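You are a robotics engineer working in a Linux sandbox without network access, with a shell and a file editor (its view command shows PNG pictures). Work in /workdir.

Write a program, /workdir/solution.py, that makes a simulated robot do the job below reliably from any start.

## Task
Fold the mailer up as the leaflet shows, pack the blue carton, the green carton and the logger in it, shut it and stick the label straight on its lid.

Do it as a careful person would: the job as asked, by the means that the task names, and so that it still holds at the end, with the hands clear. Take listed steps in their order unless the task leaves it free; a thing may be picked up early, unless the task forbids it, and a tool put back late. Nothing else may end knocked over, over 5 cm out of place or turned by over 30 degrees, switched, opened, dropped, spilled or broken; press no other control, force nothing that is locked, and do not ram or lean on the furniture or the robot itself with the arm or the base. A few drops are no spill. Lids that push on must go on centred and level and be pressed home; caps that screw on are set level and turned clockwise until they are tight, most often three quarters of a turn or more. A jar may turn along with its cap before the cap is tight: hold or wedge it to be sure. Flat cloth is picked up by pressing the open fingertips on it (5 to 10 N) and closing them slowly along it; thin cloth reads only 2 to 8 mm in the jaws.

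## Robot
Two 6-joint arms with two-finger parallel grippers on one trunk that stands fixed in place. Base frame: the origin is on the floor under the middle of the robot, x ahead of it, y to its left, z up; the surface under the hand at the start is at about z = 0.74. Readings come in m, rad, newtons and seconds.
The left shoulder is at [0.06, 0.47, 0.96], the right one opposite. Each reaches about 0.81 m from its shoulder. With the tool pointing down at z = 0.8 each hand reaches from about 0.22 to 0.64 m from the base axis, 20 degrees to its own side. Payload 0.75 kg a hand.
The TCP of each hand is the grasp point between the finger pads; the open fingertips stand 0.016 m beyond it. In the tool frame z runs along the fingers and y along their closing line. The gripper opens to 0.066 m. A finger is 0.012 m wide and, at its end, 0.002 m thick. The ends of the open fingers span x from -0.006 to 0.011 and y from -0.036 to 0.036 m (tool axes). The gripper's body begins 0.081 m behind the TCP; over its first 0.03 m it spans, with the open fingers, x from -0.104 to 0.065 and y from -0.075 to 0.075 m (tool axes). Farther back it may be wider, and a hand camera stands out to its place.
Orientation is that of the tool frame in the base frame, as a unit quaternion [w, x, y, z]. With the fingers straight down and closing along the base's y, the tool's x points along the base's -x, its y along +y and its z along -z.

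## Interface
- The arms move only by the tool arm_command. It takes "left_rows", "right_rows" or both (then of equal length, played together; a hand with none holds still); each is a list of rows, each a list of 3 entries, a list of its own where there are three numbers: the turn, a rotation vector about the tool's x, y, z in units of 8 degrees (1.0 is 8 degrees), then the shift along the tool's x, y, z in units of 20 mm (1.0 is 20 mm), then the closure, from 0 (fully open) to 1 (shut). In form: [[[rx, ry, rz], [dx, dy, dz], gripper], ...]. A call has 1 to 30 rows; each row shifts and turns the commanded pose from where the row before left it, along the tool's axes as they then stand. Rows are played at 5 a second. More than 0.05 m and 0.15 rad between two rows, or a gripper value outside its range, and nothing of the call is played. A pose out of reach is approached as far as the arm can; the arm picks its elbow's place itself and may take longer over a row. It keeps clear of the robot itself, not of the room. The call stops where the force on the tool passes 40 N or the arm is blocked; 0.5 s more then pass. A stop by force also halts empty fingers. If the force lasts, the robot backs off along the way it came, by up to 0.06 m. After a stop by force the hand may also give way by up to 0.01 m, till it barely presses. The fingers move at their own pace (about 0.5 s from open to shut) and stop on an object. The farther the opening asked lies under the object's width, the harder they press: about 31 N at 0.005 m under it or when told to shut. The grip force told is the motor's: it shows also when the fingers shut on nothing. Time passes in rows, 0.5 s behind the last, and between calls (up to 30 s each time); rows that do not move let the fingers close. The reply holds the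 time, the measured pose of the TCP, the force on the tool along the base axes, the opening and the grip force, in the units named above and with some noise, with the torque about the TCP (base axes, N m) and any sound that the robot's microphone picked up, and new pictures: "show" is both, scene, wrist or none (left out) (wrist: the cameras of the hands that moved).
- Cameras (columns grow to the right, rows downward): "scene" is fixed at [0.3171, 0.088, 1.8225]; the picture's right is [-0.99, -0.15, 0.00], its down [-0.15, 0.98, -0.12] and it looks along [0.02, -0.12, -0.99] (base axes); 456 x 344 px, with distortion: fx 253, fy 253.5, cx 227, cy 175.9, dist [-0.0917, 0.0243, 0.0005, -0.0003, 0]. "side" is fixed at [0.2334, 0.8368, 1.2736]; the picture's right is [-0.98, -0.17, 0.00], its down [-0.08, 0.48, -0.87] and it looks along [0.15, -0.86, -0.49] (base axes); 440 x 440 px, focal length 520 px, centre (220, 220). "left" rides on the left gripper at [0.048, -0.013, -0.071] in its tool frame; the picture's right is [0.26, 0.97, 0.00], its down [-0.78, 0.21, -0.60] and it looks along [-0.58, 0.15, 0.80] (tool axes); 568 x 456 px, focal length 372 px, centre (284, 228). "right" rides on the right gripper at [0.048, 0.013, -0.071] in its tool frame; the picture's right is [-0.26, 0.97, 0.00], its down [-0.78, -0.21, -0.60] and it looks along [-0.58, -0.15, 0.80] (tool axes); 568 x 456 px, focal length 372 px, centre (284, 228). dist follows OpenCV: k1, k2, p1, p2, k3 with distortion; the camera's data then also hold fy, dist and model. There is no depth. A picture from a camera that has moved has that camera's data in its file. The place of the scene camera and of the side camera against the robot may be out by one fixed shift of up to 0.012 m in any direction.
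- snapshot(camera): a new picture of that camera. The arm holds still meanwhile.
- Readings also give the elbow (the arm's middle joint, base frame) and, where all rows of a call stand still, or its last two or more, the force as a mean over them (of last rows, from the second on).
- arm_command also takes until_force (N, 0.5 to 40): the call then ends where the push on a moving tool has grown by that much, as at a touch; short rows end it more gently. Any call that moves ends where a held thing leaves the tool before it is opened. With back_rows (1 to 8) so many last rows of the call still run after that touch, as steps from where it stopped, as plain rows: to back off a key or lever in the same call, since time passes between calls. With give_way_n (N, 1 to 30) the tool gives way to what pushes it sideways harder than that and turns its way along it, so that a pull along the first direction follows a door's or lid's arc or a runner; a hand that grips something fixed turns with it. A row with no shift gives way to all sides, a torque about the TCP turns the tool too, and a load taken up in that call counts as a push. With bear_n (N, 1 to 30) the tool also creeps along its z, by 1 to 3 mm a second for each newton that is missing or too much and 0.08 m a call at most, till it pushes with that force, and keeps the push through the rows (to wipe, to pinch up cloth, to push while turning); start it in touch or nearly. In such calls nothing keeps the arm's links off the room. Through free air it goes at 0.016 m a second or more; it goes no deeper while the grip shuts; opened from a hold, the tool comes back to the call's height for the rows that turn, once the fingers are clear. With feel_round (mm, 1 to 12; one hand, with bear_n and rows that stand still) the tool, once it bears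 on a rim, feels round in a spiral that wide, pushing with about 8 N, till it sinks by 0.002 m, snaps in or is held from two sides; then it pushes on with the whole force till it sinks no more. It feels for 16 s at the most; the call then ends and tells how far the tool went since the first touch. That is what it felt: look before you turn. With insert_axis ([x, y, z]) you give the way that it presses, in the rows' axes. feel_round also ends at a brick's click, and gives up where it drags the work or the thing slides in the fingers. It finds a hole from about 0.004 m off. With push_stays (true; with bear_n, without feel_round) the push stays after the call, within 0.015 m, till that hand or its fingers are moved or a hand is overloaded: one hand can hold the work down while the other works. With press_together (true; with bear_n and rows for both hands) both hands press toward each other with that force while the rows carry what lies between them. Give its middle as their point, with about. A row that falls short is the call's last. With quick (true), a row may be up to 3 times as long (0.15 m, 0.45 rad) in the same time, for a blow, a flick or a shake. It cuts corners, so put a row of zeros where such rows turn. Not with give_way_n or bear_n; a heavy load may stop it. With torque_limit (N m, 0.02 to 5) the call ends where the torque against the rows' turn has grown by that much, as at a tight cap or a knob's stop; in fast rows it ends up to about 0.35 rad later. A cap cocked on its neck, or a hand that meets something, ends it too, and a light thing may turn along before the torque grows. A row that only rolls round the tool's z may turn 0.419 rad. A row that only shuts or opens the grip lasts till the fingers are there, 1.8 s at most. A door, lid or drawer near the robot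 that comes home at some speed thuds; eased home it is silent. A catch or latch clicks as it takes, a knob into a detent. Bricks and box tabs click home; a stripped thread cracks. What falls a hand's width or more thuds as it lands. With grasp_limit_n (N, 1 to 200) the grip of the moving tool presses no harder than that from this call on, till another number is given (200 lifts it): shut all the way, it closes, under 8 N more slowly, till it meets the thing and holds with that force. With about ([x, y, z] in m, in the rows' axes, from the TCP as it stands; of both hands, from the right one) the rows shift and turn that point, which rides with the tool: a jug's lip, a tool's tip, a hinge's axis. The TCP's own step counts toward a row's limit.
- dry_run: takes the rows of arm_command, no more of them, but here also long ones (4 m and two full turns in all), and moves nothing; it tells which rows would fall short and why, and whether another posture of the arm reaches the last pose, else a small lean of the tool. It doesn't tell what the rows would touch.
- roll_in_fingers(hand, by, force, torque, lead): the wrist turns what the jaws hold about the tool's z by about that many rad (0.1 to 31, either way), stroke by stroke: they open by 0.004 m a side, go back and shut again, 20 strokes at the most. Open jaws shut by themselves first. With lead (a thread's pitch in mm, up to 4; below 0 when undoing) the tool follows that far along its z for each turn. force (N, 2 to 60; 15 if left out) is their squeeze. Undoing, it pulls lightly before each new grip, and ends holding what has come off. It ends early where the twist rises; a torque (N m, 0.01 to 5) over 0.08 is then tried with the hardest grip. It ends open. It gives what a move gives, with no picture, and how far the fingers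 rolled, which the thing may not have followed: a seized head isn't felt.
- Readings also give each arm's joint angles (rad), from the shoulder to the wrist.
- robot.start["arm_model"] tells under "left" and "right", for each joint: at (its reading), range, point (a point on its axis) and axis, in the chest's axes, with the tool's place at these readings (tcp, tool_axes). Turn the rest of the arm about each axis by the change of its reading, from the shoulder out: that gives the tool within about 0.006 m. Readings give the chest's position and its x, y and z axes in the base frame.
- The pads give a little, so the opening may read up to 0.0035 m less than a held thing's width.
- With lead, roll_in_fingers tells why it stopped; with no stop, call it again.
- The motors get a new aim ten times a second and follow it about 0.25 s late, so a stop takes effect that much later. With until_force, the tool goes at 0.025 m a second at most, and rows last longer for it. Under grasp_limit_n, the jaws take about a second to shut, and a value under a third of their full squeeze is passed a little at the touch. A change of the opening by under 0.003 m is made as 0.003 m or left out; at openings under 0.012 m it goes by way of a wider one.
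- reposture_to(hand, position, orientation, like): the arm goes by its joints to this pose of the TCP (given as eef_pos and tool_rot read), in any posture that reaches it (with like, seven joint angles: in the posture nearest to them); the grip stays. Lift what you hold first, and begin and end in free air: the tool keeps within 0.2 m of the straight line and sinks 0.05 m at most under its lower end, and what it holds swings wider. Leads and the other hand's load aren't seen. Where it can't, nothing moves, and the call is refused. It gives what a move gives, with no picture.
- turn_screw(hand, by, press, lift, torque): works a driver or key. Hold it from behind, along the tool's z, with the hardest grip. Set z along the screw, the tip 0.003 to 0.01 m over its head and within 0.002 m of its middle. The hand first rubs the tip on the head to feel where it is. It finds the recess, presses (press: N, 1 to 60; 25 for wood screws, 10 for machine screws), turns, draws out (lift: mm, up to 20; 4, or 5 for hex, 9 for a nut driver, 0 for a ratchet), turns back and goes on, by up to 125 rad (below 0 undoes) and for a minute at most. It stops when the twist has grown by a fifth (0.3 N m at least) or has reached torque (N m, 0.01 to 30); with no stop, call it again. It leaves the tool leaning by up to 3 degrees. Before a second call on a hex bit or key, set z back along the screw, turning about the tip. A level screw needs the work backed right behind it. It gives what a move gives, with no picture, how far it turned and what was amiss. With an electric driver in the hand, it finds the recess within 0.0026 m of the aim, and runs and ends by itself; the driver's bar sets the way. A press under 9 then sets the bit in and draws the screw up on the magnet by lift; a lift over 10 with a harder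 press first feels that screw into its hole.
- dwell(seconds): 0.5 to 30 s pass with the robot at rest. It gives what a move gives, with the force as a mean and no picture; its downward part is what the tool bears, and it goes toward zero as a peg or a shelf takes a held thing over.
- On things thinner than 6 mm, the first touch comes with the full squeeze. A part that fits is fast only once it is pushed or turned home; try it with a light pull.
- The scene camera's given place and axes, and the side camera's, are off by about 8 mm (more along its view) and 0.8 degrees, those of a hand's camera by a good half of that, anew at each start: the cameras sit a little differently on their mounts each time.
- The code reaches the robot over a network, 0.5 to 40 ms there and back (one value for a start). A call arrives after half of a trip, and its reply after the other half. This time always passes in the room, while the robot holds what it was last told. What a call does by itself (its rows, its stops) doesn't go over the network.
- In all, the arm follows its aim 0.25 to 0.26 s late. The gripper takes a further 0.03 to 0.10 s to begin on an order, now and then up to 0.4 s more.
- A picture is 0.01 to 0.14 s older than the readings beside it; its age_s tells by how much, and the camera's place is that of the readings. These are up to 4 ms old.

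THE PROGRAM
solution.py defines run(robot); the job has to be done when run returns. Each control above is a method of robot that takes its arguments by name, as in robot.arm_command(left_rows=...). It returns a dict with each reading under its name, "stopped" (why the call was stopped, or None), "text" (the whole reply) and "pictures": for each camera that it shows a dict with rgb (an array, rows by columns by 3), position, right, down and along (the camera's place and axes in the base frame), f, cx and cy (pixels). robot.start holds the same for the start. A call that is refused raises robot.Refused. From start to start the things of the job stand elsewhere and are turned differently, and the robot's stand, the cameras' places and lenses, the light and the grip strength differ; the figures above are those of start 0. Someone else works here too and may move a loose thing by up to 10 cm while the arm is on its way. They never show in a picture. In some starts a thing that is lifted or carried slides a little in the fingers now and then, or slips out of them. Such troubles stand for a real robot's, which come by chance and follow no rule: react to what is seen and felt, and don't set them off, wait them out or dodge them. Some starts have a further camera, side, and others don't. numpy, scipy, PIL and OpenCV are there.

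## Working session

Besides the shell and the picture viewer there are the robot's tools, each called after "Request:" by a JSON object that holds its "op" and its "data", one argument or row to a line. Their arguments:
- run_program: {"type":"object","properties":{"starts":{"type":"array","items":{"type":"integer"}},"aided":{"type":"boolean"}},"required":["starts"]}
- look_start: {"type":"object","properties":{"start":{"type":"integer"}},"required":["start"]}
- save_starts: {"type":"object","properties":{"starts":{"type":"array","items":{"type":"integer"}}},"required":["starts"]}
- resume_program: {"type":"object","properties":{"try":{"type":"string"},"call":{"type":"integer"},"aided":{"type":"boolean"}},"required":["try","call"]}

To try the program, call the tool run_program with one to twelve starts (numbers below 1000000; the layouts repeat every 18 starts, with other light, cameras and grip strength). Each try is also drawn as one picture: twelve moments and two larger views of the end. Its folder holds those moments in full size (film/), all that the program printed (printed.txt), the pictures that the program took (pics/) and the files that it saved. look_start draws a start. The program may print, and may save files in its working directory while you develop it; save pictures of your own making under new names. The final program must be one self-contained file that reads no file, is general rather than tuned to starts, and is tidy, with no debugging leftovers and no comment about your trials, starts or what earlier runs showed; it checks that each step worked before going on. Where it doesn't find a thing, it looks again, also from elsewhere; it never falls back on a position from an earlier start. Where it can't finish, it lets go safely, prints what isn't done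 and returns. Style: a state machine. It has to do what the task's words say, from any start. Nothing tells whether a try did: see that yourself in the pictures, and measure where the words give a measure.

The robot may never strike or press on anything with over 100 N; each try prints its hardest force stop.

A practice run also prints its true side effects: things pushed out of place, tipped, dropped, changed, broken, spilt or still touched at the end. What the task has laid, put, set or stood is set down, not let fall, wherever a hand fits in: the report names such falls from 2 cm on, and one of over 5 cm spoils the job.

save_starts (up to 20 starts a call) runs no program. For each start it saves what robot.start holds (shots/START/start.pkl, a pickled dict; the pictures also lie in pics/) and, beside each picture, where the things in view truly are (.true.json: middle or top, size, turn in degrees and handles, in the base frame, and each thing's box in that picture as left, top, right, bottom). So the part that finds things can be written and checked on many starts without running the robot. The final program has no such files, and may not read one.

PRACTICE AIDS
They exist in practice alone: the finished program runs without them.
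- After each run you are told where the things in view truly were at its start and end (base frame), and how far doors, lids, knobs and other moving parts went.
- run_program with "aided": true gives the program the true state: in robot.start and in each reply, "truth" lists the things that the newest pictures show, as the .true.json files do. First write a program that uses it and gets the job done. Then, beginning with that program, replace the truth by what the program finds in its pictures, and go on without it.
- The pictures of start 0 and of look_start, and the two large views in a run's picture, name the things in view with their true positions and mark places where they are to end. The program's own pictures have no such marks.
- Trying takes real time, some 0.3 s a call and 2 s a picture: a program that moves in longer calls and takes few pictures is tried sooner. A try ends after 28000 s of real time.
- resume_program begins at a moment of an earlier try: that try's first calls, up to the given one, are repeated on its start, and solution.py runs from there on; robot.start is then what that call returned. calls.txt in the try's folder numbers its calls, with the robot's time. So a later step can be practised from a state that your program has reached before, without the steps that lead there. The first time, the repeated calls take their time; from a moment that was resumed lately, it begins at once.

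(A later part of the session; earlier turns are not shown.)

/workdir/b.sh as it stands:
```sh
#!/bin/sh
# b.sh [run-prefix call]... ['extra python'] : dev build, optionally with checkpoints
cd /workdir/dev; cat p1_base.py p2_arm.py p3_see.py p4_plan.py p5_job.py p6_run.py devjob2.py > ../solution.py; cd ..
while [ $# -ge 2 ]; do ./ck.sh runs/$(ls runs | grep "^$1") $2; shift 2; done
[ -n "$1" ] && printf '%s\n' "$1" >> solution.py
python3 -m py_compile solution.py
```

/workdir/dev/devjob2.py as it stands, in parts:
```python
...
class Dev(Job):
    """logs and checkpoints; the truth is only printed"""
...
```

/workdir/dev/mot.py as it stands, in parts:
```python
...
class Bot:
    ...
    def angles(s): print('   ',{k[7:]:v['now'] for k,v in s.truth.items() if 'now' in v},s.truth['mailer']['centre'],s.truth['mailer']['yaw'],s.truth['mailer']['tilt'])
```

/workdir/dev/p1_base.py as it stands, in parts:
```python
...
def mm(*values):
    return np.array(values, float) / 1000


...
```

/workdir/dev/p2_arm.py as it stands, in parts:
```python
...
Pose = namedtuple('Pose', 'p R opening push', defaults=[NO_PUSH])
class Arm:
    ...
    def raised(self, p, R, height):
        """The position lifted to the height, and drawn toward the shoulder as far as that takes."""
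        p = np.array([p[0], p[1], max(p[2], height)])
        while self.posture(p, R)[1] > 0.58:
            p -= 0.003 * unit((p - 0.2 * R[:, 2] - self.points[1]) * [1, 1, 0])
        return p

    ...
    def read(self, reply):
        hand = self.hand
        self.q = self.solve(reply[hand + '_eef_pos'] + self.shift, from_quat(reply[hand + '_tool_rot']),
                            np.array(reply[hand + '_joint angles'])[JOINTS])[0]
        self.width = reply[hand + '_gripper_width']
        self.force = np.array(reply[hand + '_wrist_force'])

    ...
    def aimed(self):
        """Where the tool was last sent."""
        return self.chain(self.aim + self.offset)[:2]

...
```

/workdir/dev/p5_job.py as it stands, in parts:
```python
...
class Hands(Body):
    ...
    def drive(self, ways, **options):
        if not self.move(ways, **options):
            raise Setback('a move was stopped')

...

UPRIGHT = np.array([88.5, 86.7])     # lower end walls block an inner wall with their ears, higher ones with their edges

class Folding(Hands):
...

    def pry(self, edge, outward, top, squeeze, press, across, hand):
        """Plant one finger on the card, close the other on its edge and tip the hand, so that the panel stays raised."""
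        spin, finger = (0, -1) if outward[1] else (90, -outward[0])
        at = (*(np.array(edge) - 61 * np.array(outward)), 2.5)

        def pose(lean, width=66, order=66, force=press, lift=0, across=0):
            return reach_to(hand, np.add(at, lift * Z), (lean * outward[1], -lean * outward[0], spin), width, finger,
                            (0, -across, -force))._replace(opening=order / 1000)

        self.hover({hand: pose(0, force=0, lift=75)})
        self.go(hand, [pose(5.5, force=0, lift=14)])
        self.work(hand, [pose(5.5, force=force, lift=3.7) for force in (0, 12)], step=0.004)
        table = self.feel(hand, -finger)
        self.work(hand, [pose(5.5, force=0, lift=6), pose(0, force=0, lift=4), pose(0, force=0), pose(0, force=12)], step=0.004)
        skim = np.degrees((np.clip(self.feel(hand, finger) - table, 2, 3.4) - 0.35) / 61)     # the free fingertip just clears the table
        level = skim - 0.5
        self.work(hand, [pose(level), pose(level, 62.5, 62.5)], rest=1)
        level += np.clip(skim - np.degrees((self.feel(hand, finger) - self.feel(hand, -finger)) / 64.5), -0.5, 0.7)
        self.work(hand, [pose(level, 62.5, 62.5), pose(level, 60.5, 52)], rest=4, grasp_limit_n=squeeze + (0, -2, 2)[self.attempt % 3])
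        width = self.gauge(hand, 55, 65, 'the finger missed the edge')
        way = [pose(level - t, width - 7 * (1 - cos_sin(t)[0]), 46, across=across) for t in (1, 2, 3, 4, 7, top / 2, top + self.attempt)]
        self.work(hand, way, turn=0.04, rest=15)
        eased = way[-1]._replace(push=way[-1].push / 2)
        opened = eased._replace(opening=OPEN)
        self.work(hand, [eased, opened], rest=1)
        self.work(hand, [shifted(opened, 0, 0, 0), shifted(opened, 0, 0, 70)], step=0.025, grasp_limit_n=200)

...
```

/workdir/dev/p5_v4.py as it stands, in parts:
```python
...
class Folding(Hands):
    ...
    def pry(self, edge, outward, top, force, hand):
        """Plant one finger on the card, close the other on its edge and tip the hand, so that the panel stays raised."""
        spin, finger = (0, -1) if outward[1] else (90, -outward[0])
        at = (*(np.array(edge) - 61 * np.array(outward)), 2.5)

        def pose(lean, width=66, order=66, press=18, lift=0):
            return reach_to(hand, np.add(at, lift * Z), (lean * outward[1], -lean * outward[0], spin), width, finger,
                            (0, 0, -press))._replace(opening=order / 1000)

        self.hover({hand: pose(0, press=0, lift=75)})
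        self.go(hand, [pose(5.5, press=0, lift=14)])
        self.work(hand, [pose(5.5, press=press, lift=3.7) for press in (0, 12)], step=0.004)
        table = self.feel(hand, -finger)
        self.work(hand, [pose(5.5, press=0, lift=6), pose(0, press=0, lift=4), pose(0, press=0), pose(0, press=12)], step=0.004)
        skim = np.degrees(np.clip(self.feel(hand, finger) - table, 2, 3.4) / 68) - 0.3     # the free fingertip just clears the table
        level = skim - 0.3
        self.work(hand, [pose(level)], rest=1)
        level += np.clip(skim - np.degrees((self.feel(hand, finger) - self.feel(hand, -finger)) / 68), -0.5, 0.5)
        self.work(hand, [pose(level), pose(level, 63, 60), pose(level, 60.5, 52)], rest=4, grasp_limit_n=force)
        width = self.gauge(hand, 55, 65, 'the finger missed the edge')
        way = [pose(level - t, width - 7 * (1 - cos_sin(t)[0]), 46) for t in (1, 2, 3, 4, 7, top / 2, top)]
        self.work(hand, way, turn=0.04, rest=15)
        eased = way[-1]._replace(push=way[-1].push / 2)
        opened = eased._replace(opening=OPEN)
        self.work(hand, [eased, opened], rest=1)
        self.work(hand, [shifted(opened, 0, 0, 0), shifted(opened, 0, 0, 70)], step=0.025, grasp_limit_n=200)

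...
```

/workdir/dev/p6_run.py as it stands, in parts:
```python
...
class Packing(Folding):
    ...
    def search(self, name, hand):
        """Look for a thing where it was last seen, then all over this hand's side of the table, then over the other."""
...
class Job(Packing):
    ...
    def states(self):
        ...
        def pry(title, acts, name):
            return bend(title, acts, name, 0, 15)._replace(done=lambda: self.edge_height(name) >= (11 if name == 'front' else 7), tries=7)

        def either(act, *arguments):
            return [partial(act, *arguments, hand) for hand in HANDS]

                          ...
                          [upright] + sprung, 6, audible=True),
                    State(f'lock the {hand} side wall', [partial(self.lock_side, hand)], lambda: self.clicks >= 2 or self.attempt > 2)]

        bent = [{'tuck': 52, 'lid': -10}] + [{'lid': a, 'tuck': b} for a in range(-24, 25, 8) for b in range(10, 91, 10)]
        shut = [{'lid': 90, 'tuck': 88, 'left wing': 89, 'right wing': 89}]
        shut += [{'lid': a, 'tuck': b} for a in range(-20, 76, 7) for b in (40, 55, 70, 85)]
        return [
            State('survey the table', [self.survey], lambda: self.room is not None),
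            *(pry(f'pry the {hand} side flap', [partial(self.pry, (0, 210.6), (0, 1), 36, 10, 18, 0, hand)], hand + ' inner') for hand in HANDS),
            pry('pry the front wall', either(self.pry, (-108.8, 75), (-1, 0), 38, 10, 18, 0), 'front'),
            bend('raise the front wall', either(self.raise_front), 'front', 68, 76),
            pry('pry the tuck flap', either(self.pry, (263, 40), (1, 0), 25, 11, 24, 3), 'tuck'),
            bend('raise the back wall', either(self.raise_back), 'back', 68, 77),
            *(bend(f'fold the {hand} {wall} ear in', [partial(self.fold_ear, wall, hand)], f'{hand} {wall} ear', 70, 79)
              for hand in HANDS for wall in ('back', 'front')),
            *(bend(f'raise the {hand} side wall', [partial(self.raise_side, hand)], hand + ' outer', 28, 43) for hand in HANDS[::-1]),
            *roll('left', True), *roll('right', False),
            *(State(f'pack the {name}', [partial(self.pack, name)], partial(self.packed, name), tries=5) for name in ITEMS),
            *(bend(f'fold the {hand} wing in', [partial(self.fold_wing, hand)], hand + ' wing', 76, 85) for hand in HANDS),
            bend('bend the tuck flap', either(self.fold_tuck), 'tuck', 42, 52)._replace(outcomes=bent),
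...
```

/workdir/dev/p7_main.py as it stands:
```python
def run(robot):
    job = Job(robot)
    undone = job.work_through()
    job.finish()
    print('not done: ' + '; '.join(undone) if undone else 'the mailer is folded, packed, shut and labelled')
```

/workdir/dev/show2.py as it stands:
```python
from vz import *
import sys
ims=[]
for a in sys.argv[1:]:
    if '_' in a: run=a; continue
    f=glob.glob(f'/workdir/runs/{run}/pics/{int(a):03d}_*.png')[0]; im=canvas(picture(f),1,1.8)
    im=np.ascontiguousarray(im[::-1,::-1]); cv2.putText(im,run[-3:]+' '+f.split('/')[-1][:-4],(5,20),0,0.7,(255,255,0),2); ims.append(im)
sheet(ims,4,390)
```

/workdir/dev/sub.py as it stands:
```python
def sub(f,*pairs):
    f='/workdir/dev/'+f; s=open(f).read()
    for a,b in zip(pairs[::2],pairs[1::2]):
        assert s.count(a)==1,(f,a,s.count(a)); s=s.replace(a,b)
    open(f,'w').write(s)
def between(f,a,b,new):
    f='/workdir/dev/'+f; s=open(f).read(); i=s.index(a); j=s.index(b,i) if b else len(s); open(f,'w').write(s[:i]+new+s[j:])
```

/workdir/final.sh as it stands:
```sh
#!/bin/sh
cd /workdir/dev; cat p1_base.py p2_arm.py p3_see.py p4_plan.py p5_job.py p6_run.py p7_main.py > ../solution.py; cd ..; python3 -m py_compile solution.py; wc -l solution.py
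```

Request:
{"op": "resume_program", "data": {
  "try": "124_start112",
  "call": 98,
  "aided": true
}}

```text
start 112: the program ran to its end; ended at 286 s after 168 calls; force stops 0; side effects: wj mailer is still touched; wj mailer front is still touched; picture: runs/130_start112/film.png
truly, at the start (base frame, m): mailer middle [0.324, -0.04, 0.741], turned -126.0 degrees; blue carton middle [0.389, 0.283, 0.763], turned -174.0 degrees; mailer inside top [0.328, -0.042, 0.743], turned -126.0 degrees; green carton middle [0.381, 0.357, 0.758], turned -174.0 degrees; logger middle [0.373, 0.429, 0.757], turned -174.0 degrees; label middle [0.337, -0.311, 0.815], turned -104.0 degrees; mailer right outer wall middle [0.252, -0.14, 0.741], turned to -0.0 degrees (shut 90.0, open 0.0); mailer front wall middle [0.258, 0.008, 0.741], turned to 0.0 degrees (shut 90.0, open 0.0); mailer right front ear middle [0.192, -0.087, 0.741], turned to -0.0 degrees (shut 90.0, open 0.0); mailer back wall middle [0.391, -0.087, 0.741], turned to -0.0 degrees (shut 90.0, open 0.0); mailer right wall top middle [0.234, -0.165, 0.741], turned to 0.0 degrees (shut 90.0, open 0.0); mailer right back ear middle [0.322, -0.181, 0.741], turned to 0.0 degrees (shut 90.0, open 0.0); mailer left front ear middle [0.327, 0.101, 0.741], turned to -0.0 degrees (shut 90.0, open 0.0); sample board middle [0.381, 0.357, 0.744], turned -174.0 degrees; mailer left inner wall middle [0.432, 0.11, 0.741], turned to 0.0 degrees (shut 90.0, open 0.0); mailer right inner wall middle [0.217, -0.19, 0.741], turned to 0.0 degrees (shut 90.0, open 0.0)
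truly, at the end (base frame, m): mailer middle [0.235, -0.174, 1.02], turned -100.0 degrees; blue carton middle [0.389, 0.283, 0.763], turned -174.0 degrees; mailer inside top [0.237, -0.174, 1.023], turned -100.0 degrees; green carton middle [0.381, 0.357, 0.758], turned -174.0 degrees; logger middle [0.373, 0.429, 0.757], turned -174.0 degrees; label middle [0.337, -0.311, 0.815], turned -104.0 degrees; mailer right front ear middle [0.145, -0.276, 0.987], turned to 0.1 degrees (shut 90.0, open 0.0); mailer front wall middle [0.163, -0.161, 0.987], turned to 24.3 degrees (shut 90.0, open 0.0); mailer right outer wall middle [0.214, -0.295, 1.019], turned to 0.2 degrees (shut 90.0, open 0.0); mailer right wall top middle [0.208, -0.326, 1.019], turned to 0.4 degrees (shut 90.0, open 0.0); mailer right inner wall middle [0.203, -0.356, 1.02], turned to 0.0 degrees (shut 90.0, open 0.0); mailer right back ear middle [0.282, -0.3, 1.062], turned to 0.2 degrees (shut 90.0, open 0.0); mailer back wall middle [0.303, -0.186, 1.063], turned to -0.1 degrees (shut 90.0, open 0.0); mailer left front ear middle [0.184, -0.047, 0.988], turned to 0.0 degrees (shut 90.0, open 0.0); mailer left outer wall middle [0.256, -0.052, 1.02], turned to 0.2 degrees (shut 90.0, open 0.0); mailer right lid wing middle [0.352, -0.301, 1.106], turned to 0.0 degrees (shut 90.0, open 0.0)
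truly, parts that move: mailer right outer wall turns from 90 (shut) to 0 (open) degrees: -0 at the start, -0 to 0.3 on the way, 0.2 at the end; mailer front wall turns from 90 (shut) to 0 (open) degrees: 0 at the start, 0 to 49.6 on the way, 24.3 at the end; mailer right front ear turns from 90 (shut) to 0 (open) degrees: -0 at the start, -0 to 0.1 on the way, 0.1 at the end; mailer back wall turns from 90 (shut) to 0 (open) degrees: -0 at the start, -0.1 to -0 on the way, -0.1 at the end; mailer right wall top turns from 90 (shut) to 0 (open) degrees: 0 at the start, 0 to 0.5 on the way, 0.4 at the end; mailer right back ear turns from 90 (shut) to 0 (open) degrees: 0 at the start, 0 to 0.2 on the way, 0.2 at the end; mailer left front ear turns from 90 (shut) to 0 (open) degrees: -0 at the start, -0 to -0 on the way, 0 at the end; mailer left inner wall turns from 90 (shut) to 0 (open) degrees: 0 at the start, 0 to 35.1 on the way, 14.5 at the end
undone ['pry the front wall'] calls 266 real 185 s
```

```bash
cd /workdir; cut -c1-110 runs/$(ls runs | tail -1)/out.txt | sed 's/ r\[.*//' | head -70
```

```text
  [105] Li=14(15) Ri=12(0) | [391.2  10.4 -30.9] [-0.5 -0.3  0.1] 
108 pry the front wall
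  by right
      113 r tip [-80.9  77.9   3.1] err [0.8 2.8 0.1] F [-0.6 -4.1 22.1] w 65.5
      116 r  | [ 0.5  0.3 -0.1] 0 l[-329.2   67.3  250.5][-2.7  0.8  0.5] w66
      117 r tip [-77.9  75.5   2.8] err [3.8 0.5 0.3] F [ 2.6  5.1 21.7] w 66.1
      120 r  | [ 0.5  0.3 -0.1] 0 l[-329.8   67.6  250.4][-3.3  1.   0.4] w66
      121 r tip [-76.6  76.1   1.5] err [3.3 1.1 0.2] F [-2.1 -4.5 20.2] w 62.9
      124 r  | [-0.5  0.3 -0.1] 0 l[-329.8   67.7  250.4][-3.4  1.1  0.4] w66
      125 r tip [-75.9  76.2   1.5] err [3.  1.2 0.2] F [ 1.5  3.7 16.3] w 61.2
      128 r  | [-0.5  0.3 -0.1] 0 l[-330.    67.8  250.3][-3.5  1.2  0.3] w66
      130 r tip [-64.9  74.9  17.4] err [ 7.8 -0.  -3.1] F [-1.3 -3.  24.7] w 44.7
      133 r  | [-1.5  0.3 -0.1] 0 l[-330.4   68.2  250.4][-3.9  1.7  0.4] w66
      134 r tip [-72.4  74.2  23.7] err [ 0.3 -0.8  3.2] F [-3.7 -2.3  4.9] w 65.3
      137 r  | [ 0.5  1.3 -0.1] 0 l[-330.5   68.3  250.4][-4.   1.8  0.4] w66
      138 r tip [-71.5  76.4  89.3] err [ 1.2  1.4 -1.2] F [ 0.2  1.8 -5.3] w 65.8
      141 r  | [ 0.5  1.3 -0.1] 0 l[-330.5   68.4  250.4][-4.   1.8  0.4] w66
  [145] Ri=9(0) | [391.3  11.4 -30.8] [-0.4 -0.3  0.2] 
pry the front wall: attempt 2
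  by right
      150 r tip [-81.6  74.4   2.8] err [ 0.  -0.6 -0.1] F [ 1.7  0.5 18.4] w 65.5
      153 r  | [ 0.4  0.3 -0.2] 0 l[-328.1   67.3  251.8][-2.2  1.1  1.8] w66
      154 r tip [-79.9  75.    2.6] err [1.8 0.  0.1] F [-1.7 -3.3 20.2] w 65.8
      157 r  | [ 0.4  0.3 -0.2] 0 l[-328.5   67.5  252. ][-2.6  1.3  2. ] w66
      158 r tip [-78.5  75.4   1.5] err [1.4 0.3 0.3] F [ 2.2  6.6 17.8] w 62.9
      161 r  | [ 0.4  0.3 -0.2] 0 l[-328.6   67.7  251.9][-2.7  1.5  1.9] w66
      162 r tip [-77.8  75.8   1.5] err [1.2 0.7 0.3] F [ 2.1  5.7 18.4] w 59.2
      165 r  | [-0.6  0.3 -0.2] 0 l[-328.7   67.7  251.9][-2.8  1.5  1.9] w66
      167 r tip [-67.8  76.   17.6] err [ 3.8  1.  -2.6] F [-3.4 -5.8 24.5] w 44.4
      170 r  | [-2.6  0.3  0.8] 0 l[-329.    68.1  251.5][-3.   1.9  1.5] w66
      171 r tip [-73.9  73.3  24. ] err [-2.3 -1.6  3.8] F [2.5 3.9 4.2] w 65.0
      174 r  | [-0.6  2.3  0.8] 0 l[-329.    68.1  251.5][-3.   1.9  1.5] w66
      175 r tip [-72.4  73.1  90.4] err [-0.7 -1.8  0.2] F [ 1.6  1.9 -5.9] w 65.5
      178 r  | [-0.6  2.3  0.8] 0 l[-329.    68.2  251.5][-3.1  2.   1.5] w66
  [182] Ri=6(0) | [391.2  13.3 -30.2] [ 0.5 -0.5 -0.2] 
pry the front wall: attempt 3
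  by right
      187 r tip [-80.8  75.1   3.2] err [0.9 0.  0.2] F [-0.5 -3.5 18.9] w 65.0
      190 r  | [-0.5  0.5  0.2] 0 l[-325.6   68.9  251.4][-1.4  0.8  1.4] w66
      191 r tip [-78.4  75.    2.7] err [3.3 0.1 0.2] F [-0.6 -3.6 18.9] w 65.5
      194 r  | [-0.5  0.5  0.2] 0 l[-325.4   69.2  251.4][-1.2  1.1  1.4] w66
      195 r tip [-77.1  75.1   1.6] err [2.8 0.1 0.2] F [ 0.6  1.7 20.6] w 62.9
      198 r  | [-0.5  0.5  0.2] 0 l[-325.6   69.4  251.3][-1.4  1.3  1.3] w66
      199 r tip [-76.2  75.3   1.6] err [2.6 0.3 0.2] F [ 0.  -0.1 16.6] w 60.9
      202 r  | [-0.5  0.5  0.2] 0 l[-325.8   69.6  251.3][-1.5  1.4  1.3] w66
      204 r tip [-66.2  74.3  17.9] err [ 5.6 -0.6 -3.3] F [-1.4 -4.6 22.1] w 43.8
      207 r front=9 | [-1.5  0.5  0.2] 0 l[-326.5   69.8  251.1][-2.2  1.7  1.1] w66
      208 r tip [-73.4  72.9  24.7] err [-1.5 -2.   3.5] F [1.  1.9 4.2] w 65.5
      211 r front=9 | [0.5 1.5 0.2] 0 l[-326.5   69.8  251.1][-2.2  1.7  1.1] w66
      212 r tip [-71.3  71.9  90.9] err [ 0.7 -3.  -0.4] F [ 0.5  0.4 -4.3] w 66.1
      215 r front=9 | [0.5 1.5 0.2] 0 l[-326.6   69.9  251.2][-2.4  1.7  1.2] w66
  [219] front=8(9) | [391.2  14.6 -30.1] [-0.5 -0.1 -0.1] 
pry the front wall: attempt 4
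  by right
      224 r tip [-81.4  73.9   3.1] err [ 0.3 -1.   0.2] F [ 0.8 -1.6 16.7] w 65.5
      227 r front=9 | [0.5 0.1 0.1] 0 l[-323.5   66.7  249.4][ 0.  -0.2 -0.6] w66
      228 r tip [-83.2  74.5   2.9] err [-1.4 -0.5  0.4] F [-2.8 -6.  20.7] w 65.8
      231 r front=9 | [0.5 0.1 0.1] 0 l[-323.9   67.   249. ][-0.4  0.  -1. ] w66
      232 r tip [-81.4  74.7   1.5] err [-1.4 -0.3  0.2] F [-0.8  2.1 22.4] w 62.9
      235 r front=9 | [0.5 0.1 0.1] 0 l[-324.    67.1  248.9][-0.4  0.1 -1.1] w66
      236 r tip [-77.5  74.9   1.5] err [ 1.4 -0.1  0.3] F [ 1.7  5.3 21.2] w 55.1
      239 r front=9 | [0.5 0.1 0.1] 0 l[-324.1   67.2  248.8][-0.6  0.2 -1.2] w66
      241 r tip [-72.7  73.2  19.9] err [-3.3 -1.7  0.1] F [-7.5 -9.2 27.3] w 52.2
      244 r front=50 | [0.5 0.1 0.1] 0 l[-324.9   67.5  248.7][-1.3  0.5 -1.3] w66
      245 r tip [-76.6  72.5  24.3] err [-7.2 -2.4  4.5] F [0.9 2.9 5.6] w 65.0
      248 r front=24 | [2.5 0.1 0.1] 0 l[-325.    67.5  248.7][-1.5  0.5 -1.3] w66
      249 r tip [-69.4  73.2  86.8] err [ 0.1 -1.7 -3.1] F [ 1.9  2.7 -6.9] w 66.1
      252 r front=24 | [ 8.5 -4.9 -0.9] 5 l[-325.    67.5  248.7][-1.5  0.5 -1.3] w66
could not pry the front wall: the mailer does not look as it should
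      265 l tip [-217.1 -177.6  313.7] err [ 0.   0.3 -0.9] F [-2.   5.7 -2.4] w 65.8
```

```bash
cd /workdir; for r in 096 099 102 124; do for d in runs/${r}_start*; do f=$d/out.txt; [ -f $f ] || f=$d/printed.txt; python3 - $f $d <<'E'
import sys,re
t=open(sys.argv[1]).read()
o=[]
for k in ('left side flap','right side flap','front wall','tuck flap'):
    n=len(re.findall(f'pry the {k}: attempt',t))
    m=re.search(f'\\d+ pry the {k}\n(.*?)\n\\d+ ',t,re.S)
    by=''.join(x[0] for x in re.findall('by (\\w+)',m[1])) if m else ''
    o.append(f'{n}{by}')
print(sys.argv[2][-6:].strip('_star'),*o,end=' | ')
E
done; echo; done; python3 dev/show2.py $(ls runs | tail -1) $(ls runs/$(ls runs | tail -1)/pics | grep png | tail -21 | head -12 | cut -d_ -f1)
```

```text
66 0 0 0l 0l | 67 0 0 0l 0l | 68 0 0 0l 0r | 69 0 0 0l 0lll | 70 0 0 0r 0r | 71 0 0 0l 0l | 73 0 0 0l 0l | 75 0 0 0r 0r | 77 0 0 0r 0r | 80 0 0 0l 0r | 82 0 0 0l 0l | 83 0 0 0r 0r | 
84 0 0 0l 0l | 85 0 0 0l 0l | 86 0 0 0l 0l | 87 0 0 0l 0r | 88 0 0 0l 0r | 89 0 0 0l 0l | 90 0 0 0l 0r | 91 0 0 0l 0l | 92 0 0 0l 0l | 93 0 0 0r 0rr | 94 0 0 0llr 0r | 95 0 0 0r 0r | 
100 0 0 0 0 | 101 0 0 0 0 | 102 0 0 0 0 | 103 0 0 0 0 | 104 0 0 0 0 | 105 0 0 0 0 | 106 0 0 0 0 | 107 0 0 0 0 | 96 0 0 1 0 | 97 0 0 0 0 | 98 0 0 1 0 | 99 0 0 0 0 | 
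108 0 0 0 1 | 109 0 0 0 0 | 110 0 0 0 0 | 111 0 0 0 0 | 112 0 0 3 1 | 113 0 0 0 0 | 114 0 0 0 0 | 115 0 0 0 0 | 116 0 0 0 0 | 117 0 0 0 0 | 118 0 0 0 0 | 119 0 0 0 0 | 
```

View /workdir/v/a.png

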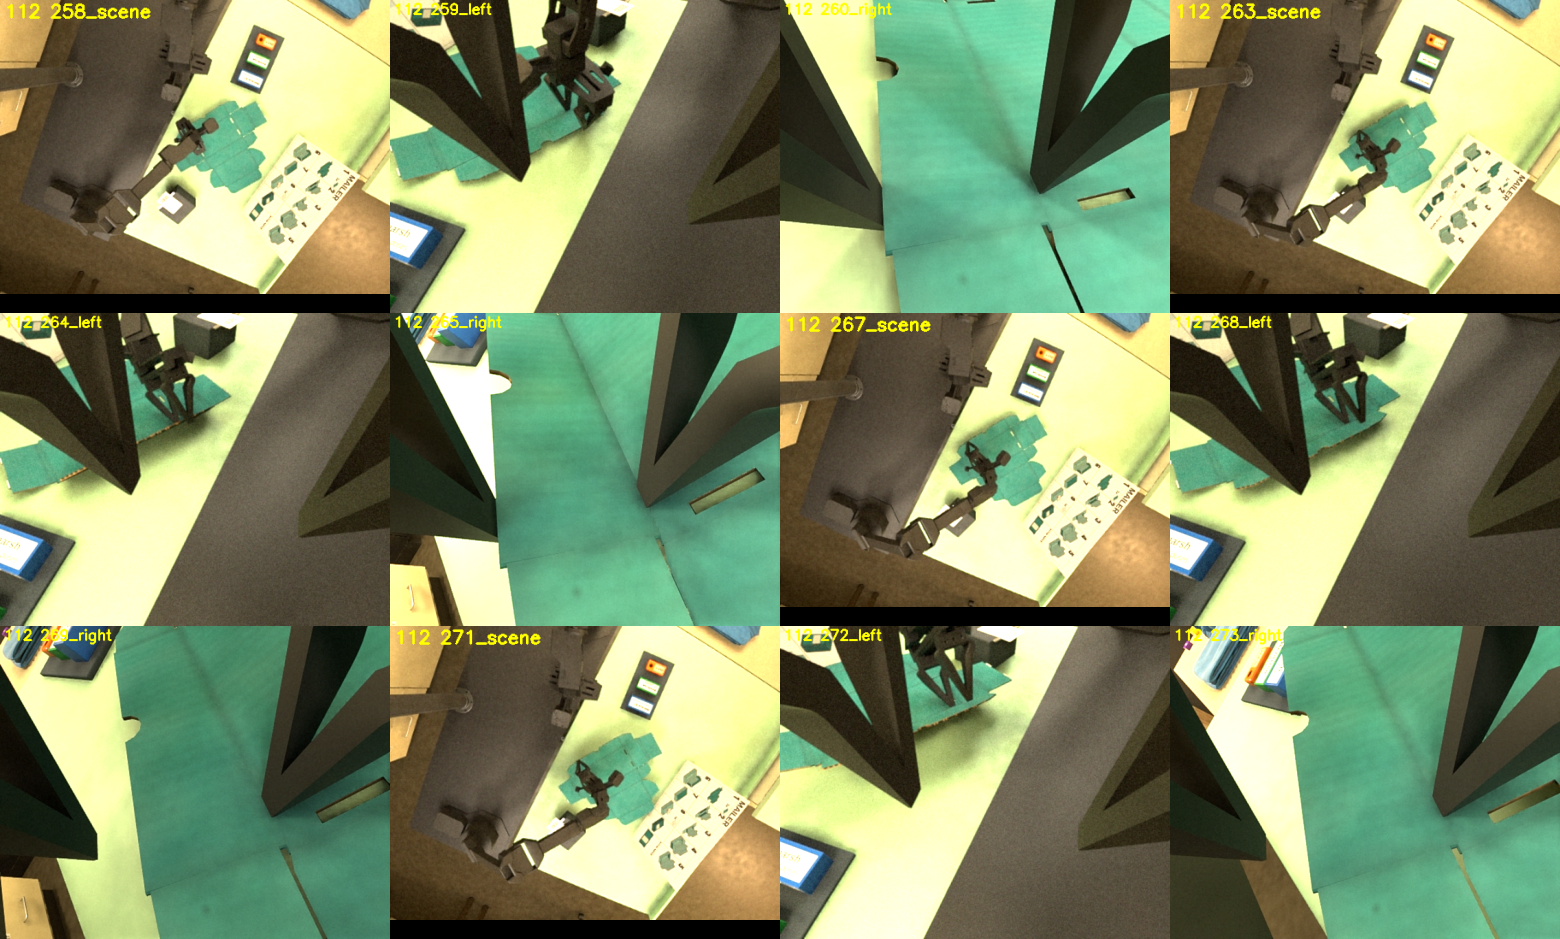

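```bash
cd /workdir; cat runs/{074,096,099}_start*/out.txt runs/{102,124}_start*/printed.txt | grep -E "^[a-z][a-z ]+: " | grep -v "attempt [0-9]" | sed 's/ [0-9.]*$//' | sort | uniq -c | sort -rn | cut -c1-150; grep -h "held " runs/{096,099}_start*/out.txt | grep -v label | python3 -c "
import sys,re,numpy as np
r=np.array([[float(x) for x in re.findall(r'-?\d+\.\d*',l)[:6]] for l in sys.stdin]); print(len(r), np.abs(r).max(0), (np.abs(r[:,:3]).max(1)>4).sum())"
```

```text
     12 moving the mailer: a move was stopped
      6 roll the left inner wall in: the front and back walls do not come upright
      5 stick the label on: the label is not seen from close by
      5 could not roll the left inner wall in: the mailer does not look as it should
      4 stick the label on: the label is not seen to sit in the fingers
      4 roll the left inner wall in: a move was stopped
      4 pack the logger: the left hand cannot reach [0.655 0.528 0.976]
      2 raise the front wall: a move was stopped
      2 pry the front wall: a move was stopped
      2 pack the logger: the logger cannot be gripped where it lies
      2 not done: shut the lid; stick the label on; smooth the label
      2 could not shut the lid: it did not work in 4 attempts
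      1 stick the label on: a move was stopped
      1 pry the right side flap: a move was stopped
      1 pry the left side flap: a move was stopped
      1 pry the front wall: the finger missed the edge
      1 pack the logger: the logger is not between the fingers
      1 pack the logger: the logger has slipped out of the fingers
      1 pack the green carton: the green carton is not between the fingers
      1 pack the green carton: a move was stopped
      1 pack the green carton: a finger has come down on the green carton
      1 pack the blue carton: a move was stopped
      1 not done: stick the label on; smooth the label
      1 not done: roll the left inner wall in; lock the left side wall; roll the right inner wall in; lock the right side wall; pack the blue carton; 
      1 not done: pack the logger; fold the left wing in; fold the right wing in; bend the tuck flap; shut the lid; stick the label on; smooth the lab
      1 could not stick the label on: the label is nowhere to be seen
      1 could not stick the label on: it did not work in 5 attempts
      1 could not roll the left inner wall in: it did not work in 6 attempts
      1 could not roll the left inner wall in: it did not work in 4 attempts
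      1 could not pry the tuck flap: it did not work in 5 attempts
      1 could not pack the logger: it did not work in 5 attempts
63 [2.9 0.9 9.5 0.2 3.2 0.8] 4
```

```bash
cd /workdir/dev; python3 - <<'E'
exec(open('sub.py').read())
sub('p5_job.py','''    def pry(self, edge, outward, top, squeeze, press, across, hand):
        """Plant one finger on the card, close the other on its edge and tip the hand, so that the panel stays raised."""
''','''    def pry(self, name, hand):
        """Plant one finger on the card, close the other on its edge and tip the hand, so that the panel stays raised."""
        edge, outward, top, squeeze, press, across = PRIES[name.split()[-1]]
        top += self.attempt - np.clip(self.angles[name], 0, 10) * (self.attempt > 0)     # a crease opened too far traps the planted tip
''','top / 2, top + self.attempt)]','top / 2, top)]',
'''UPRIGHT = np.array(''','''PRIES = {     # a point on the panel's edge, the way out, the angle to reach, and the squeeze, press and sideways push in newtons
    'inner': ((0, 210.6), (0, 1), 36, 10, 18, 0),
    'front': ((-108.8, 75), (-1, 0), 38, 10, 18, 0),
    'tuck': ((263, 40), (1, 0), 25, 11, 24, 3)}
UPRIGHT = np.array(''')
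sub('p6_run.py','''[partial(self.pry, (0, 210.6), (0, 1), 36, 10, 18, 0, hand)], hand + ' inner')''','''[partial(self.pry, hand + ' inner', hand)], hand + ' inner')''',
"either(self.pry, (-108.8, 75), (-1, 0), 38, 10, 18, 0)","either(self.pry, 'front')",
"either(self.pry, (263, 40), (1, 0), 25, 11, 24, 3)","either(self.pry, 'tuck')")
E
cd ..; cat > dev/t_drop.py <<'E'
_fetch=Dev.fetch
def fetch2(s,name):
    _fetch(s,name)
    if s.attempt==0:
        p,R=s.arms['left'].aimed()
        to={'blue carton':p+mm(0,0,10),'green carton':p+mm(20,-110,40),'logger':p+mm(-10,-70,50)}[name]
        s.drive({'left':[Pose(p+mm(0,0,30),R,0.0),Pose(to,R,0.0)]}); s.drive({'left':[Pose(to,R,0.05)]},rest=3); s.drive({'left':[Pose(to,R,0.0)]},rest=3); print('DROPPED',name)
Dev.fetch=fetch2
E
./b.sh 124_start108 424 "TAIL=1; UNTIL='fold the left wing in'; ANGLES={'back':89,'lid':0,'tuck':12}
$(cat dev/t_drop.py)"
```

```text
(no output)
```

Request:
{"op": "resume_program", "data": {
  "try": "124_start108",
  "call": 424,
  "aided": true
}}

```text
start 108: the program ran to its end; ended at 1048 s after 163 calls; force stops 0; side effects: none; picture: runs/131_start108/film.png
truly, at the start (base frame, m): mailer middle [0.334, -0.028, 0.741], turned -114.0 degrees; blue carton middle [0.273, 0.338, 0.763], turned 86.0 degrees; mailer inside top [0.338, -0.03, 0.743], turned -114.0 degrees; green carton middle [0.348, 0.332, 0.758], turned 86.0 degrees; logger middle [0.419, 0.327, 0.757], turned 86.0 degrees; label middle [0.395, -0.325, 0.815], turned -70.0 degrees; sample board middle [0.348, 0.332, 0.744], turned 86.0 degrees; mailer left inner wall middle [0.409, 0.14, 0.741], turned to 0.0 degrees (shut 90.0, open 0.0); mailer front wall middle [0.26, 0.005, 0.741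], turned to 0.0 degrees (shut 90.0, open 0.0); mailer right outer wall middle [0.283, -0.141, 0.741], turned to -0.0 degrees (shut 90.0, open 0.0); mailer right front ear middle [0.213, -0.102, 0.741], turned to -0.0 degrees (shut 90.0, open 0.0); mailer left wall top middle [0.397, 0.112, 0.741], turned to 0.0 degrees (shut 90.0, open 0.0); mailer right wall top middle [0.271, -0.169, 0.741], turned to 0.0 degrees (shut 90.0, open 0.0); mailer back wall middle [0.408, -0.062, 0.741], turned to -0.0 degrees (shut 90.0, open 0.0); mailer right back ear middle [0.36, -0.167, 0.741], turned to 0.0 degrees (shut 90.0, open 0.0); mailer right inner wall middle [0.258, -0.197, 0.741], turned to 0.0 degrees (shut 90.0, open 0.0)
truly, at the end (base frame, m): mailer middle [0.44, 0.06, 0.741], turned -89.0 degrees; blue carton middle [0.441, 0.119, 0.758], turned -2.0 degrees; mailer inside top [0.444, 0.06, 0.743], turned -89.0 degrees; green carton middle [0.442, 0.007, 0.753], turned 2.0 degrees; logger middle [0.44, 0.06, 0.752], turned 1.0 degrees; label middle [0.395, -0.325, 0.815], turned -70.0 degrees; mailer left lid wing middle [0.494, 0.165, 0.85], turned to 0.4 degrees (shut 90.0, open 0.0); mailer right lid wing middle [0.497, -0.044, 0.85], turned to -0.7 degrees (shut 90.0, open 0.0); mailer tuck flap middle [0.491, 0.06, 0.925], turned to 14.1 degrees (shut 90.0, open 0.0); mailer left wall top middle [0.439, 0.152, 0.797], turned to 80.2 degrees (shut 90.0, open 0.0); mailer right wall top middle [0.441, -0.033, 0.797], turned to 79.7 degrees (shut 90.0, open 0.0); mailer lid middle [0.495, 0.06, 0.849], turned to -0.5 degrees (shut 90.0, open 0.0); mailer left outer wall middle [0.439, 0.156, 0.769], turned to 89.6 degrees (shut 90.0, open 0.0); mailer left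 inner wall middle [0.439, 0.149, 0.771], turned to 98.9 degrees (shut 90.0, open 0.0); mailer right outer wall middle [0.441, -0.036, 0.769], turned to 89.6 degrees (shut 90.0, open 0.0); mailer right inner wall middle [0.441, -0.029, 0.771], turned to 99.4 degrees (shut 90.0, open 0.0)
truly, parts that move: mailer left inner wall turns from 90 (shut) to 0 (open) degrees: 0 at the start, 0 to 98.9 on the way, 98.9 at the end; mailer front wall turns from 90 (shut) to 0 (open) degrees: 0 at the start, 0 to 89.4 on the way, 89.4 at the end; mailer right outer wall turns from 90 (shut) to 0 (open) degrees: -0 at the start, -0 to 89.6 on the way, 89.6 at the end; mailer right front ear turns from 90 (shut) to 0 (open) degrees: -0 at the start, -0 to 89.5 on the way, 89.5 at the end; mailer left wall top turns from 90 (shut) to 0 (open) degrees: 0 at the start, 0 to 80.2 on the way, 80.2 at the end; mailer right wall top turns from 90 (shut) to 0 (open) degrees: 0 at the start, 0 to 79.7 on the way, 79.7 at the end; mailer back wall turns from 90 (shut) to 0 (open) degrees: -0 at the start, -0 to 89.4 on the way, 89.4 at the end; mailer right back ear turns from 90 (shut) to 0 (open) degrees: 0 at the start, 0 to 89.5 on the way, 89.5 at the end
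undone [] calls 587 real 233 s
```

```bash
cd /workdir; cut -c1-130 runs/$(ls runs | tail -1)/out.txt
```

```text
  [431] front=90 back=89 tuck=14(14) Lbe=90 Lfe=90 Lo=90(90) Lt=80(80) Li=99(99) Rbe=90 Rfe=90 Ro=90(90) Rt=80(80) Ri=99(99) | [43
434 pack the blue carton
  spot blue carton [ 0.4  0.5 -2.1] -0.4 
  nudge blue carton 14
  spot blue carton [ 0.8  0.8 -0.7] -1.0 
  spot blue carton [ 0.5  0.5 -1. ] -1.0 
DROPPED blue carton
pack the blue carton: the blue carton has slipped out of the fingers
  [461] front=90(89) back=89(89) Lfe=90(90) Rfe=90(90) | [439.3  60.    0.6] [ 0.1  0.3 -0.4] 
pack the blue carton: attempt 2
  spot blue carton [ 0.2  0.5 -1.7] 0.0 
  spot blue carton [ 0.   0.5 -1. ] -0.2 
  held blue carton [-2.3 -0.1  1.7] [ 0.  -0.7  0.2] err [0.  0.1 1. ]
  [487]  | [439.5  59.5   0.6] [ 0.3 -0.2 -0.4] 
  in blue carton [ 1.2 54.2 18. ] 0 tilt 0
487 pack the green carton
  spot green carton [ 0.6  0.9 -1.5] -0.5 
  spot green carton [ 0.5  1.3 -0.4] -0.5 
DROPPED green carton
pack the green carton: the green carton has slipped out of the fingers
  [509]  | [439.7  59.4   0.6] [ 0.5 -0.2 -0.4] 
pack the green carton: attempt 2
  spot green carton [4.2 5.2 7.9] -0.8 
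  spot green carton [ 1.5 -0.4 -1.7] -0.4 
  spot green carton [ 0.9 -0.4 -0.4] -0.5 
  held green carton [-4.4  0.3  2.8] [-0.1  1.   0.6] err [0.3 0.2 0.2]
  [537] Rbe=90(90) | [439.6  59.3   0.6] [ 0.4 -0.4 -0.4] 
  in green carton [  1.1 -47.6  13. ] 0 tilt 0
537 pack the logger
  spot logger [ 0.7  0.3 -1. ] -0.3 
  spot logger [ 0.5  0.3 -1.6] -0.2 
DROPPED logger
pack the logger: the logger has slipped out of the fingers
  [559]  | [439.7  59.3   0.5] [ 0.5 -0.3 -0.5] 
pack the logger: attempt 2
  spot logger [-2.5  0.7 -2.3] -0.0 
  spot logger [ 0.9 -0.2 -3.7] -0.3 
  spot logger [ 0.8 -0.2 -3.6] 0.2 
  held logger [-2.2  0.6  5.1] [-0.1 -8.   0.1] err [ 1.4  1.  -0.1]
  [587]  | [440.   58.6   0.6] [-0.2 -0.1 -0.4] 
  in blue carton [ 1.9 59.1 18. ] -3 tilt 0
  in green carton [  1.6 -52.9  13. ] 1 tilt 0
  in logger [ 0.2  0.1 12. ] 0 tilt 0
undone [] calls 587 real 233 s
```

```bash
cd /workdir; ./final.sh; sed -n 1,44p solution.py; python3 - <<'E'
import ast,re
s=open('solution.py').read(); t=ast.parse(s)
names=[n.name for n in ast.walk(t) if isinstance(n,(ast.FunctionDef,ast.ClassDef))]
for n in t.body:
    if isinstance(n,ast.Assign):
        names+=[x.id for tg in n.targets for x in ast.walk(tg) if isinstance(x,ast.Name)]
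    if isinstance(n,(ast.Import,ast.ImportFrom)): names+=[a.asname or a.name for a in n.names]
print('unused',[n for n in names if len(re.findall(r'\b'+re.escape(n)+r'\b',s))<2])
L=[len(l) for l in s.split('\n')]; print(max(L),sum(l>120 for l in L),sum(l>130 for l in L))
print([l.strip()[:110] for l in s.split('\n') if '#' in l and '-----' not in l].__len__())
for l in s.split('\n'):
    if '#' in l and '-----' not in l: print(l.split('#',1)[1])
print(re.findall(r'.*(?:truth|open\(|pickle|debug|trial|TODO).*',s))
E
python3 -m pyflakes solution.py 2>&1 | head
```

```text
2002 solution.py
"""Fold a mailer from its flat blank, pack two cartons and a logger, shut it and stick a label on its lid.

The job is a chain of states (see Job.states). For each, the robot moves the mailer to where the act is within
reach, acts, measures the result in new pictures, and repeats the act till the state's goal is seen to hold.
"""
import re
from collections import namedtuple
from functools import partial

import cv2
import numpy as np
from scipy.optimize import least_squares
from scipy.spatial.transform import Rotation

HANDS = ('left', 'right')
SIDE = {'left': 1, 'right': -1}
OTHER = {'left': 'right', 'right': 'left'}
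X, Y, Z = np.eye(3)
DOWN = np.diag([-1.0, 1.0, -1.0])
TABLE = 0.74
CARD = 0.0028
OPEN = 0.066
TIP = 0.016
CELL = 0.005
FIRST_CELL = np.array([0.15, -0.6])

ITEMS = {'blue carton': (92, 44, 30), 'green carton': (82, 40, 20), 'logger': (70, 36, 18)}     # sizes in mm
BOARD = (130, 230, 8)
LABEL = (90, 60, 0.1)
FEEDER, FEEDER_AT = (118, 120, 75), (38, 0, -37.5)     # its middle as seen from the label

Thing = namedtuple('Thing', 'p R')


class Setback(Exception):
    """An attempt at a step has to be broken off."""


class Trouble(Exception):
    """A step did not work and cannot be mended."""


# ---------------------------------------------------------------- geometry

unused ['wrap', 'run']
143 98 41
21
 sizes in mm
 its middle as seen from the label
 rad by which a joint trails its command
 more of that for each N m of the arm's weight
 rad by which a joint yields to each N m of that weight
 N m for each rad
 what the calibration leaves unexplained
 for a hand that carries something, the pose in which it took it
 where the readings are truest
 a finger that is pushed tip first digs in
 a point on the panel's edge, the way out, the angle to reach, and the squeeze, press and sideways push in newtons
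 lower end walls block an inner wall with their ears, higher ones with their edges
 a crease opened too far traps the planted tip
 the free fingertip just clears the table
 an ear may cling to the finger on it, so hold the floor down while that lifts
 a lid that has taken a set no longer bears against the squeeze
 left, right and between them
 the label's end that stays straight, and how much of it the pads take
 where a hand's camera searches its side
 opening wide at each depth pushes a close neighbour out of the way
 from so near, rounded edges make it look smaller
[]
python3.13: No module named pyflakes
```

```bash
cd /workdir/dev; mkdir -p pre_wrap; cp p1_base.py p2_arm.py p3_see.py p4_plan.py p5_job.py p6_run.py pre_wrap/; python3 - <<'E'
import re
s=open('p1_base.py').read()
m=re.search(r'def wrap\(.*?\n\n\n',s,re.S); open('p1_base.py','w').write(s.replace(m[0],''))
d=open('devjob2.py').read(); open('devjob2.py','w').write(m[0]+d)
E
cat > wrap120.py <<'E'
import ast,io,tokenize,sys
W=120
def once(src):
    lines=src.split('\n'); toks=list(tokenize.generate_tokens(io.StringIO(src).readline))
    stack=[]; cands={}; comments={}; fs=0
    for i,t in enumerate(toks):
        r,c=t.start; nm=tokenize.tok_name[t.type]
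        if nm=='FSTRING_START': fs+=1
        if nm=='FSTRING_END': fs-=1; continue
        if fs and nm!='FSTRING_START': continue
        if nm=='COMMENT': comments[r]=(c,len(stack)); continue
        p=toks[i-1]
        if stack and p.end[0]==r and nm not in('NL','NEWLINE'):
            kind=None
            if p.string==',' and t.string not in ')]}': kind=0
            if t.string in('for','if') and nm=='NAME': kind=-0.6 if t.string=='for' else -0.3
            if t.string in('else','and','or') and nm=='NAME': kind=0.2
            if t.string in '+-' and nm=='OP' and c>p.end[1] and p.string not in (',','=','*','/','else','in','if','>','<','+','-',':'): kind=0.6
            if kind is not None: cands.setdefault(r,[]).append((len(stack)+kind,c,stack[-1],len(stack)))
        if nm=='OP' and t.string in '([{':
            n=toks[i+1]; hang=tokenize.tok_name[n.type] in('NL','COMMENT')
            stack.append(len(lines[r-1])-len(lines[r-1].lstrip())+4 if hang else c+1)
        if nm=='OP' and t.string in ')]}': stack.pop()
    for r,l in enumerate(lines,1):
        if len(l)<=W or l in SKIP: continue
        if r in comments:
            c,depth=comments[r]; ind=len(l)-len(l.lstrip())
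            if l[:c].strip():
                lines[r-1:r]=[' '*ind+l[c:],l[:c].rstrip()]; return '\n'.join(lines)
        ok=[(score+(0.8 if c<60 else 0)+(0.5 if len(l)-c<10 else 0)-c/1000,c,ind) for score,c,ind,_ in cands.get(r,[]) if c-1<=W and ind+len(l)-c<=W and c>ind+8]
        if not ok: SKIP.add(l); continue
        _,c,ind=min(ok); new=' '*ind+l[c:]
        opens=sum(l[c:].count(x) for x in '([{')-sum(l[c:].count(x) for x in ')]}')
        if opens>0: SKIP.add(l); continue
        lines[r-1:r]=[l[:c].rstrip(),new]; return '\n'.join(lines)
for f in sys.argv[1:]:
    src=old=open(f).read(); SKIP=set()
    while (new:=once(src)): src=new
    assert ast.dump(ast.parse(src))==ast.dump(ast.parse(old)); open(f,'w').write(src)
    for r,l in enumerate(src.split('\n'),1):
        if len(l)>W: print(f[:2],r,l)
E
python3 wrap120.py p1_base.py p2_arm.py p3_see.py p4_plan.py p5_job.py p6_run.py
```

```text
p1 157     """A map of the flat blank, and points round each panel: its number, place, outward direction, and whether it is a cut."""
p3 147     """Where a shape, painted from outlines with weights, fits best on the evidence at a height, and its mean evidence there."""
p3 228         targets, normals = pixels + normals * offsets[rise.argmax(1)][:, None], normals * (rise.max(1, keepdims=True) > 10)
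p3 298     """How well the mailer, folded so, explains the pictures: card inside its outline, and cut edges where it has them."""
p3 443     brightness = colour_of(picture, 'label') - 0.6 * (picture['smooth'][..., 1] < 0.5 * np.percentile(picture['smooth'][..., 1], 80))
p3 465     """The cells of the table that no picture shows as bare top or as card, and those of the board round the middle item."""
p4 59         feeder = (local < mm(*FEEDER[:2]) / 2).all(-1) | (np.abs((cells - label.p) @ label.R)[..., :2] < mm(*LABEL[:2]) / 2 + 0.006).all(-1)
p5 146         """Press on the flat blank, or on the side walls beside the lowered lid, with both hands and slide the mailer."""
p5 221         """Plant one finger on the card, close the other on its edge and tip the hand, so that the panel stays raised."""
p5 520         """Lead the lid down with a finger on the tuck flap, squeeze the flap in behind the front wall, and press the lid home."""
p6 37     """The hand astride the label's free end, its pads pitched down; as it closes, the lower pad rises and bends the end up."""
p6 171         """Carry an item over and lower it to the floor; by a side wall the hand leans in, to keep its finger off the wall."""
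p6 353         """Measure the mailer's place and creases; where the pictures do not bear the result out, look again from elsewhere."""
```

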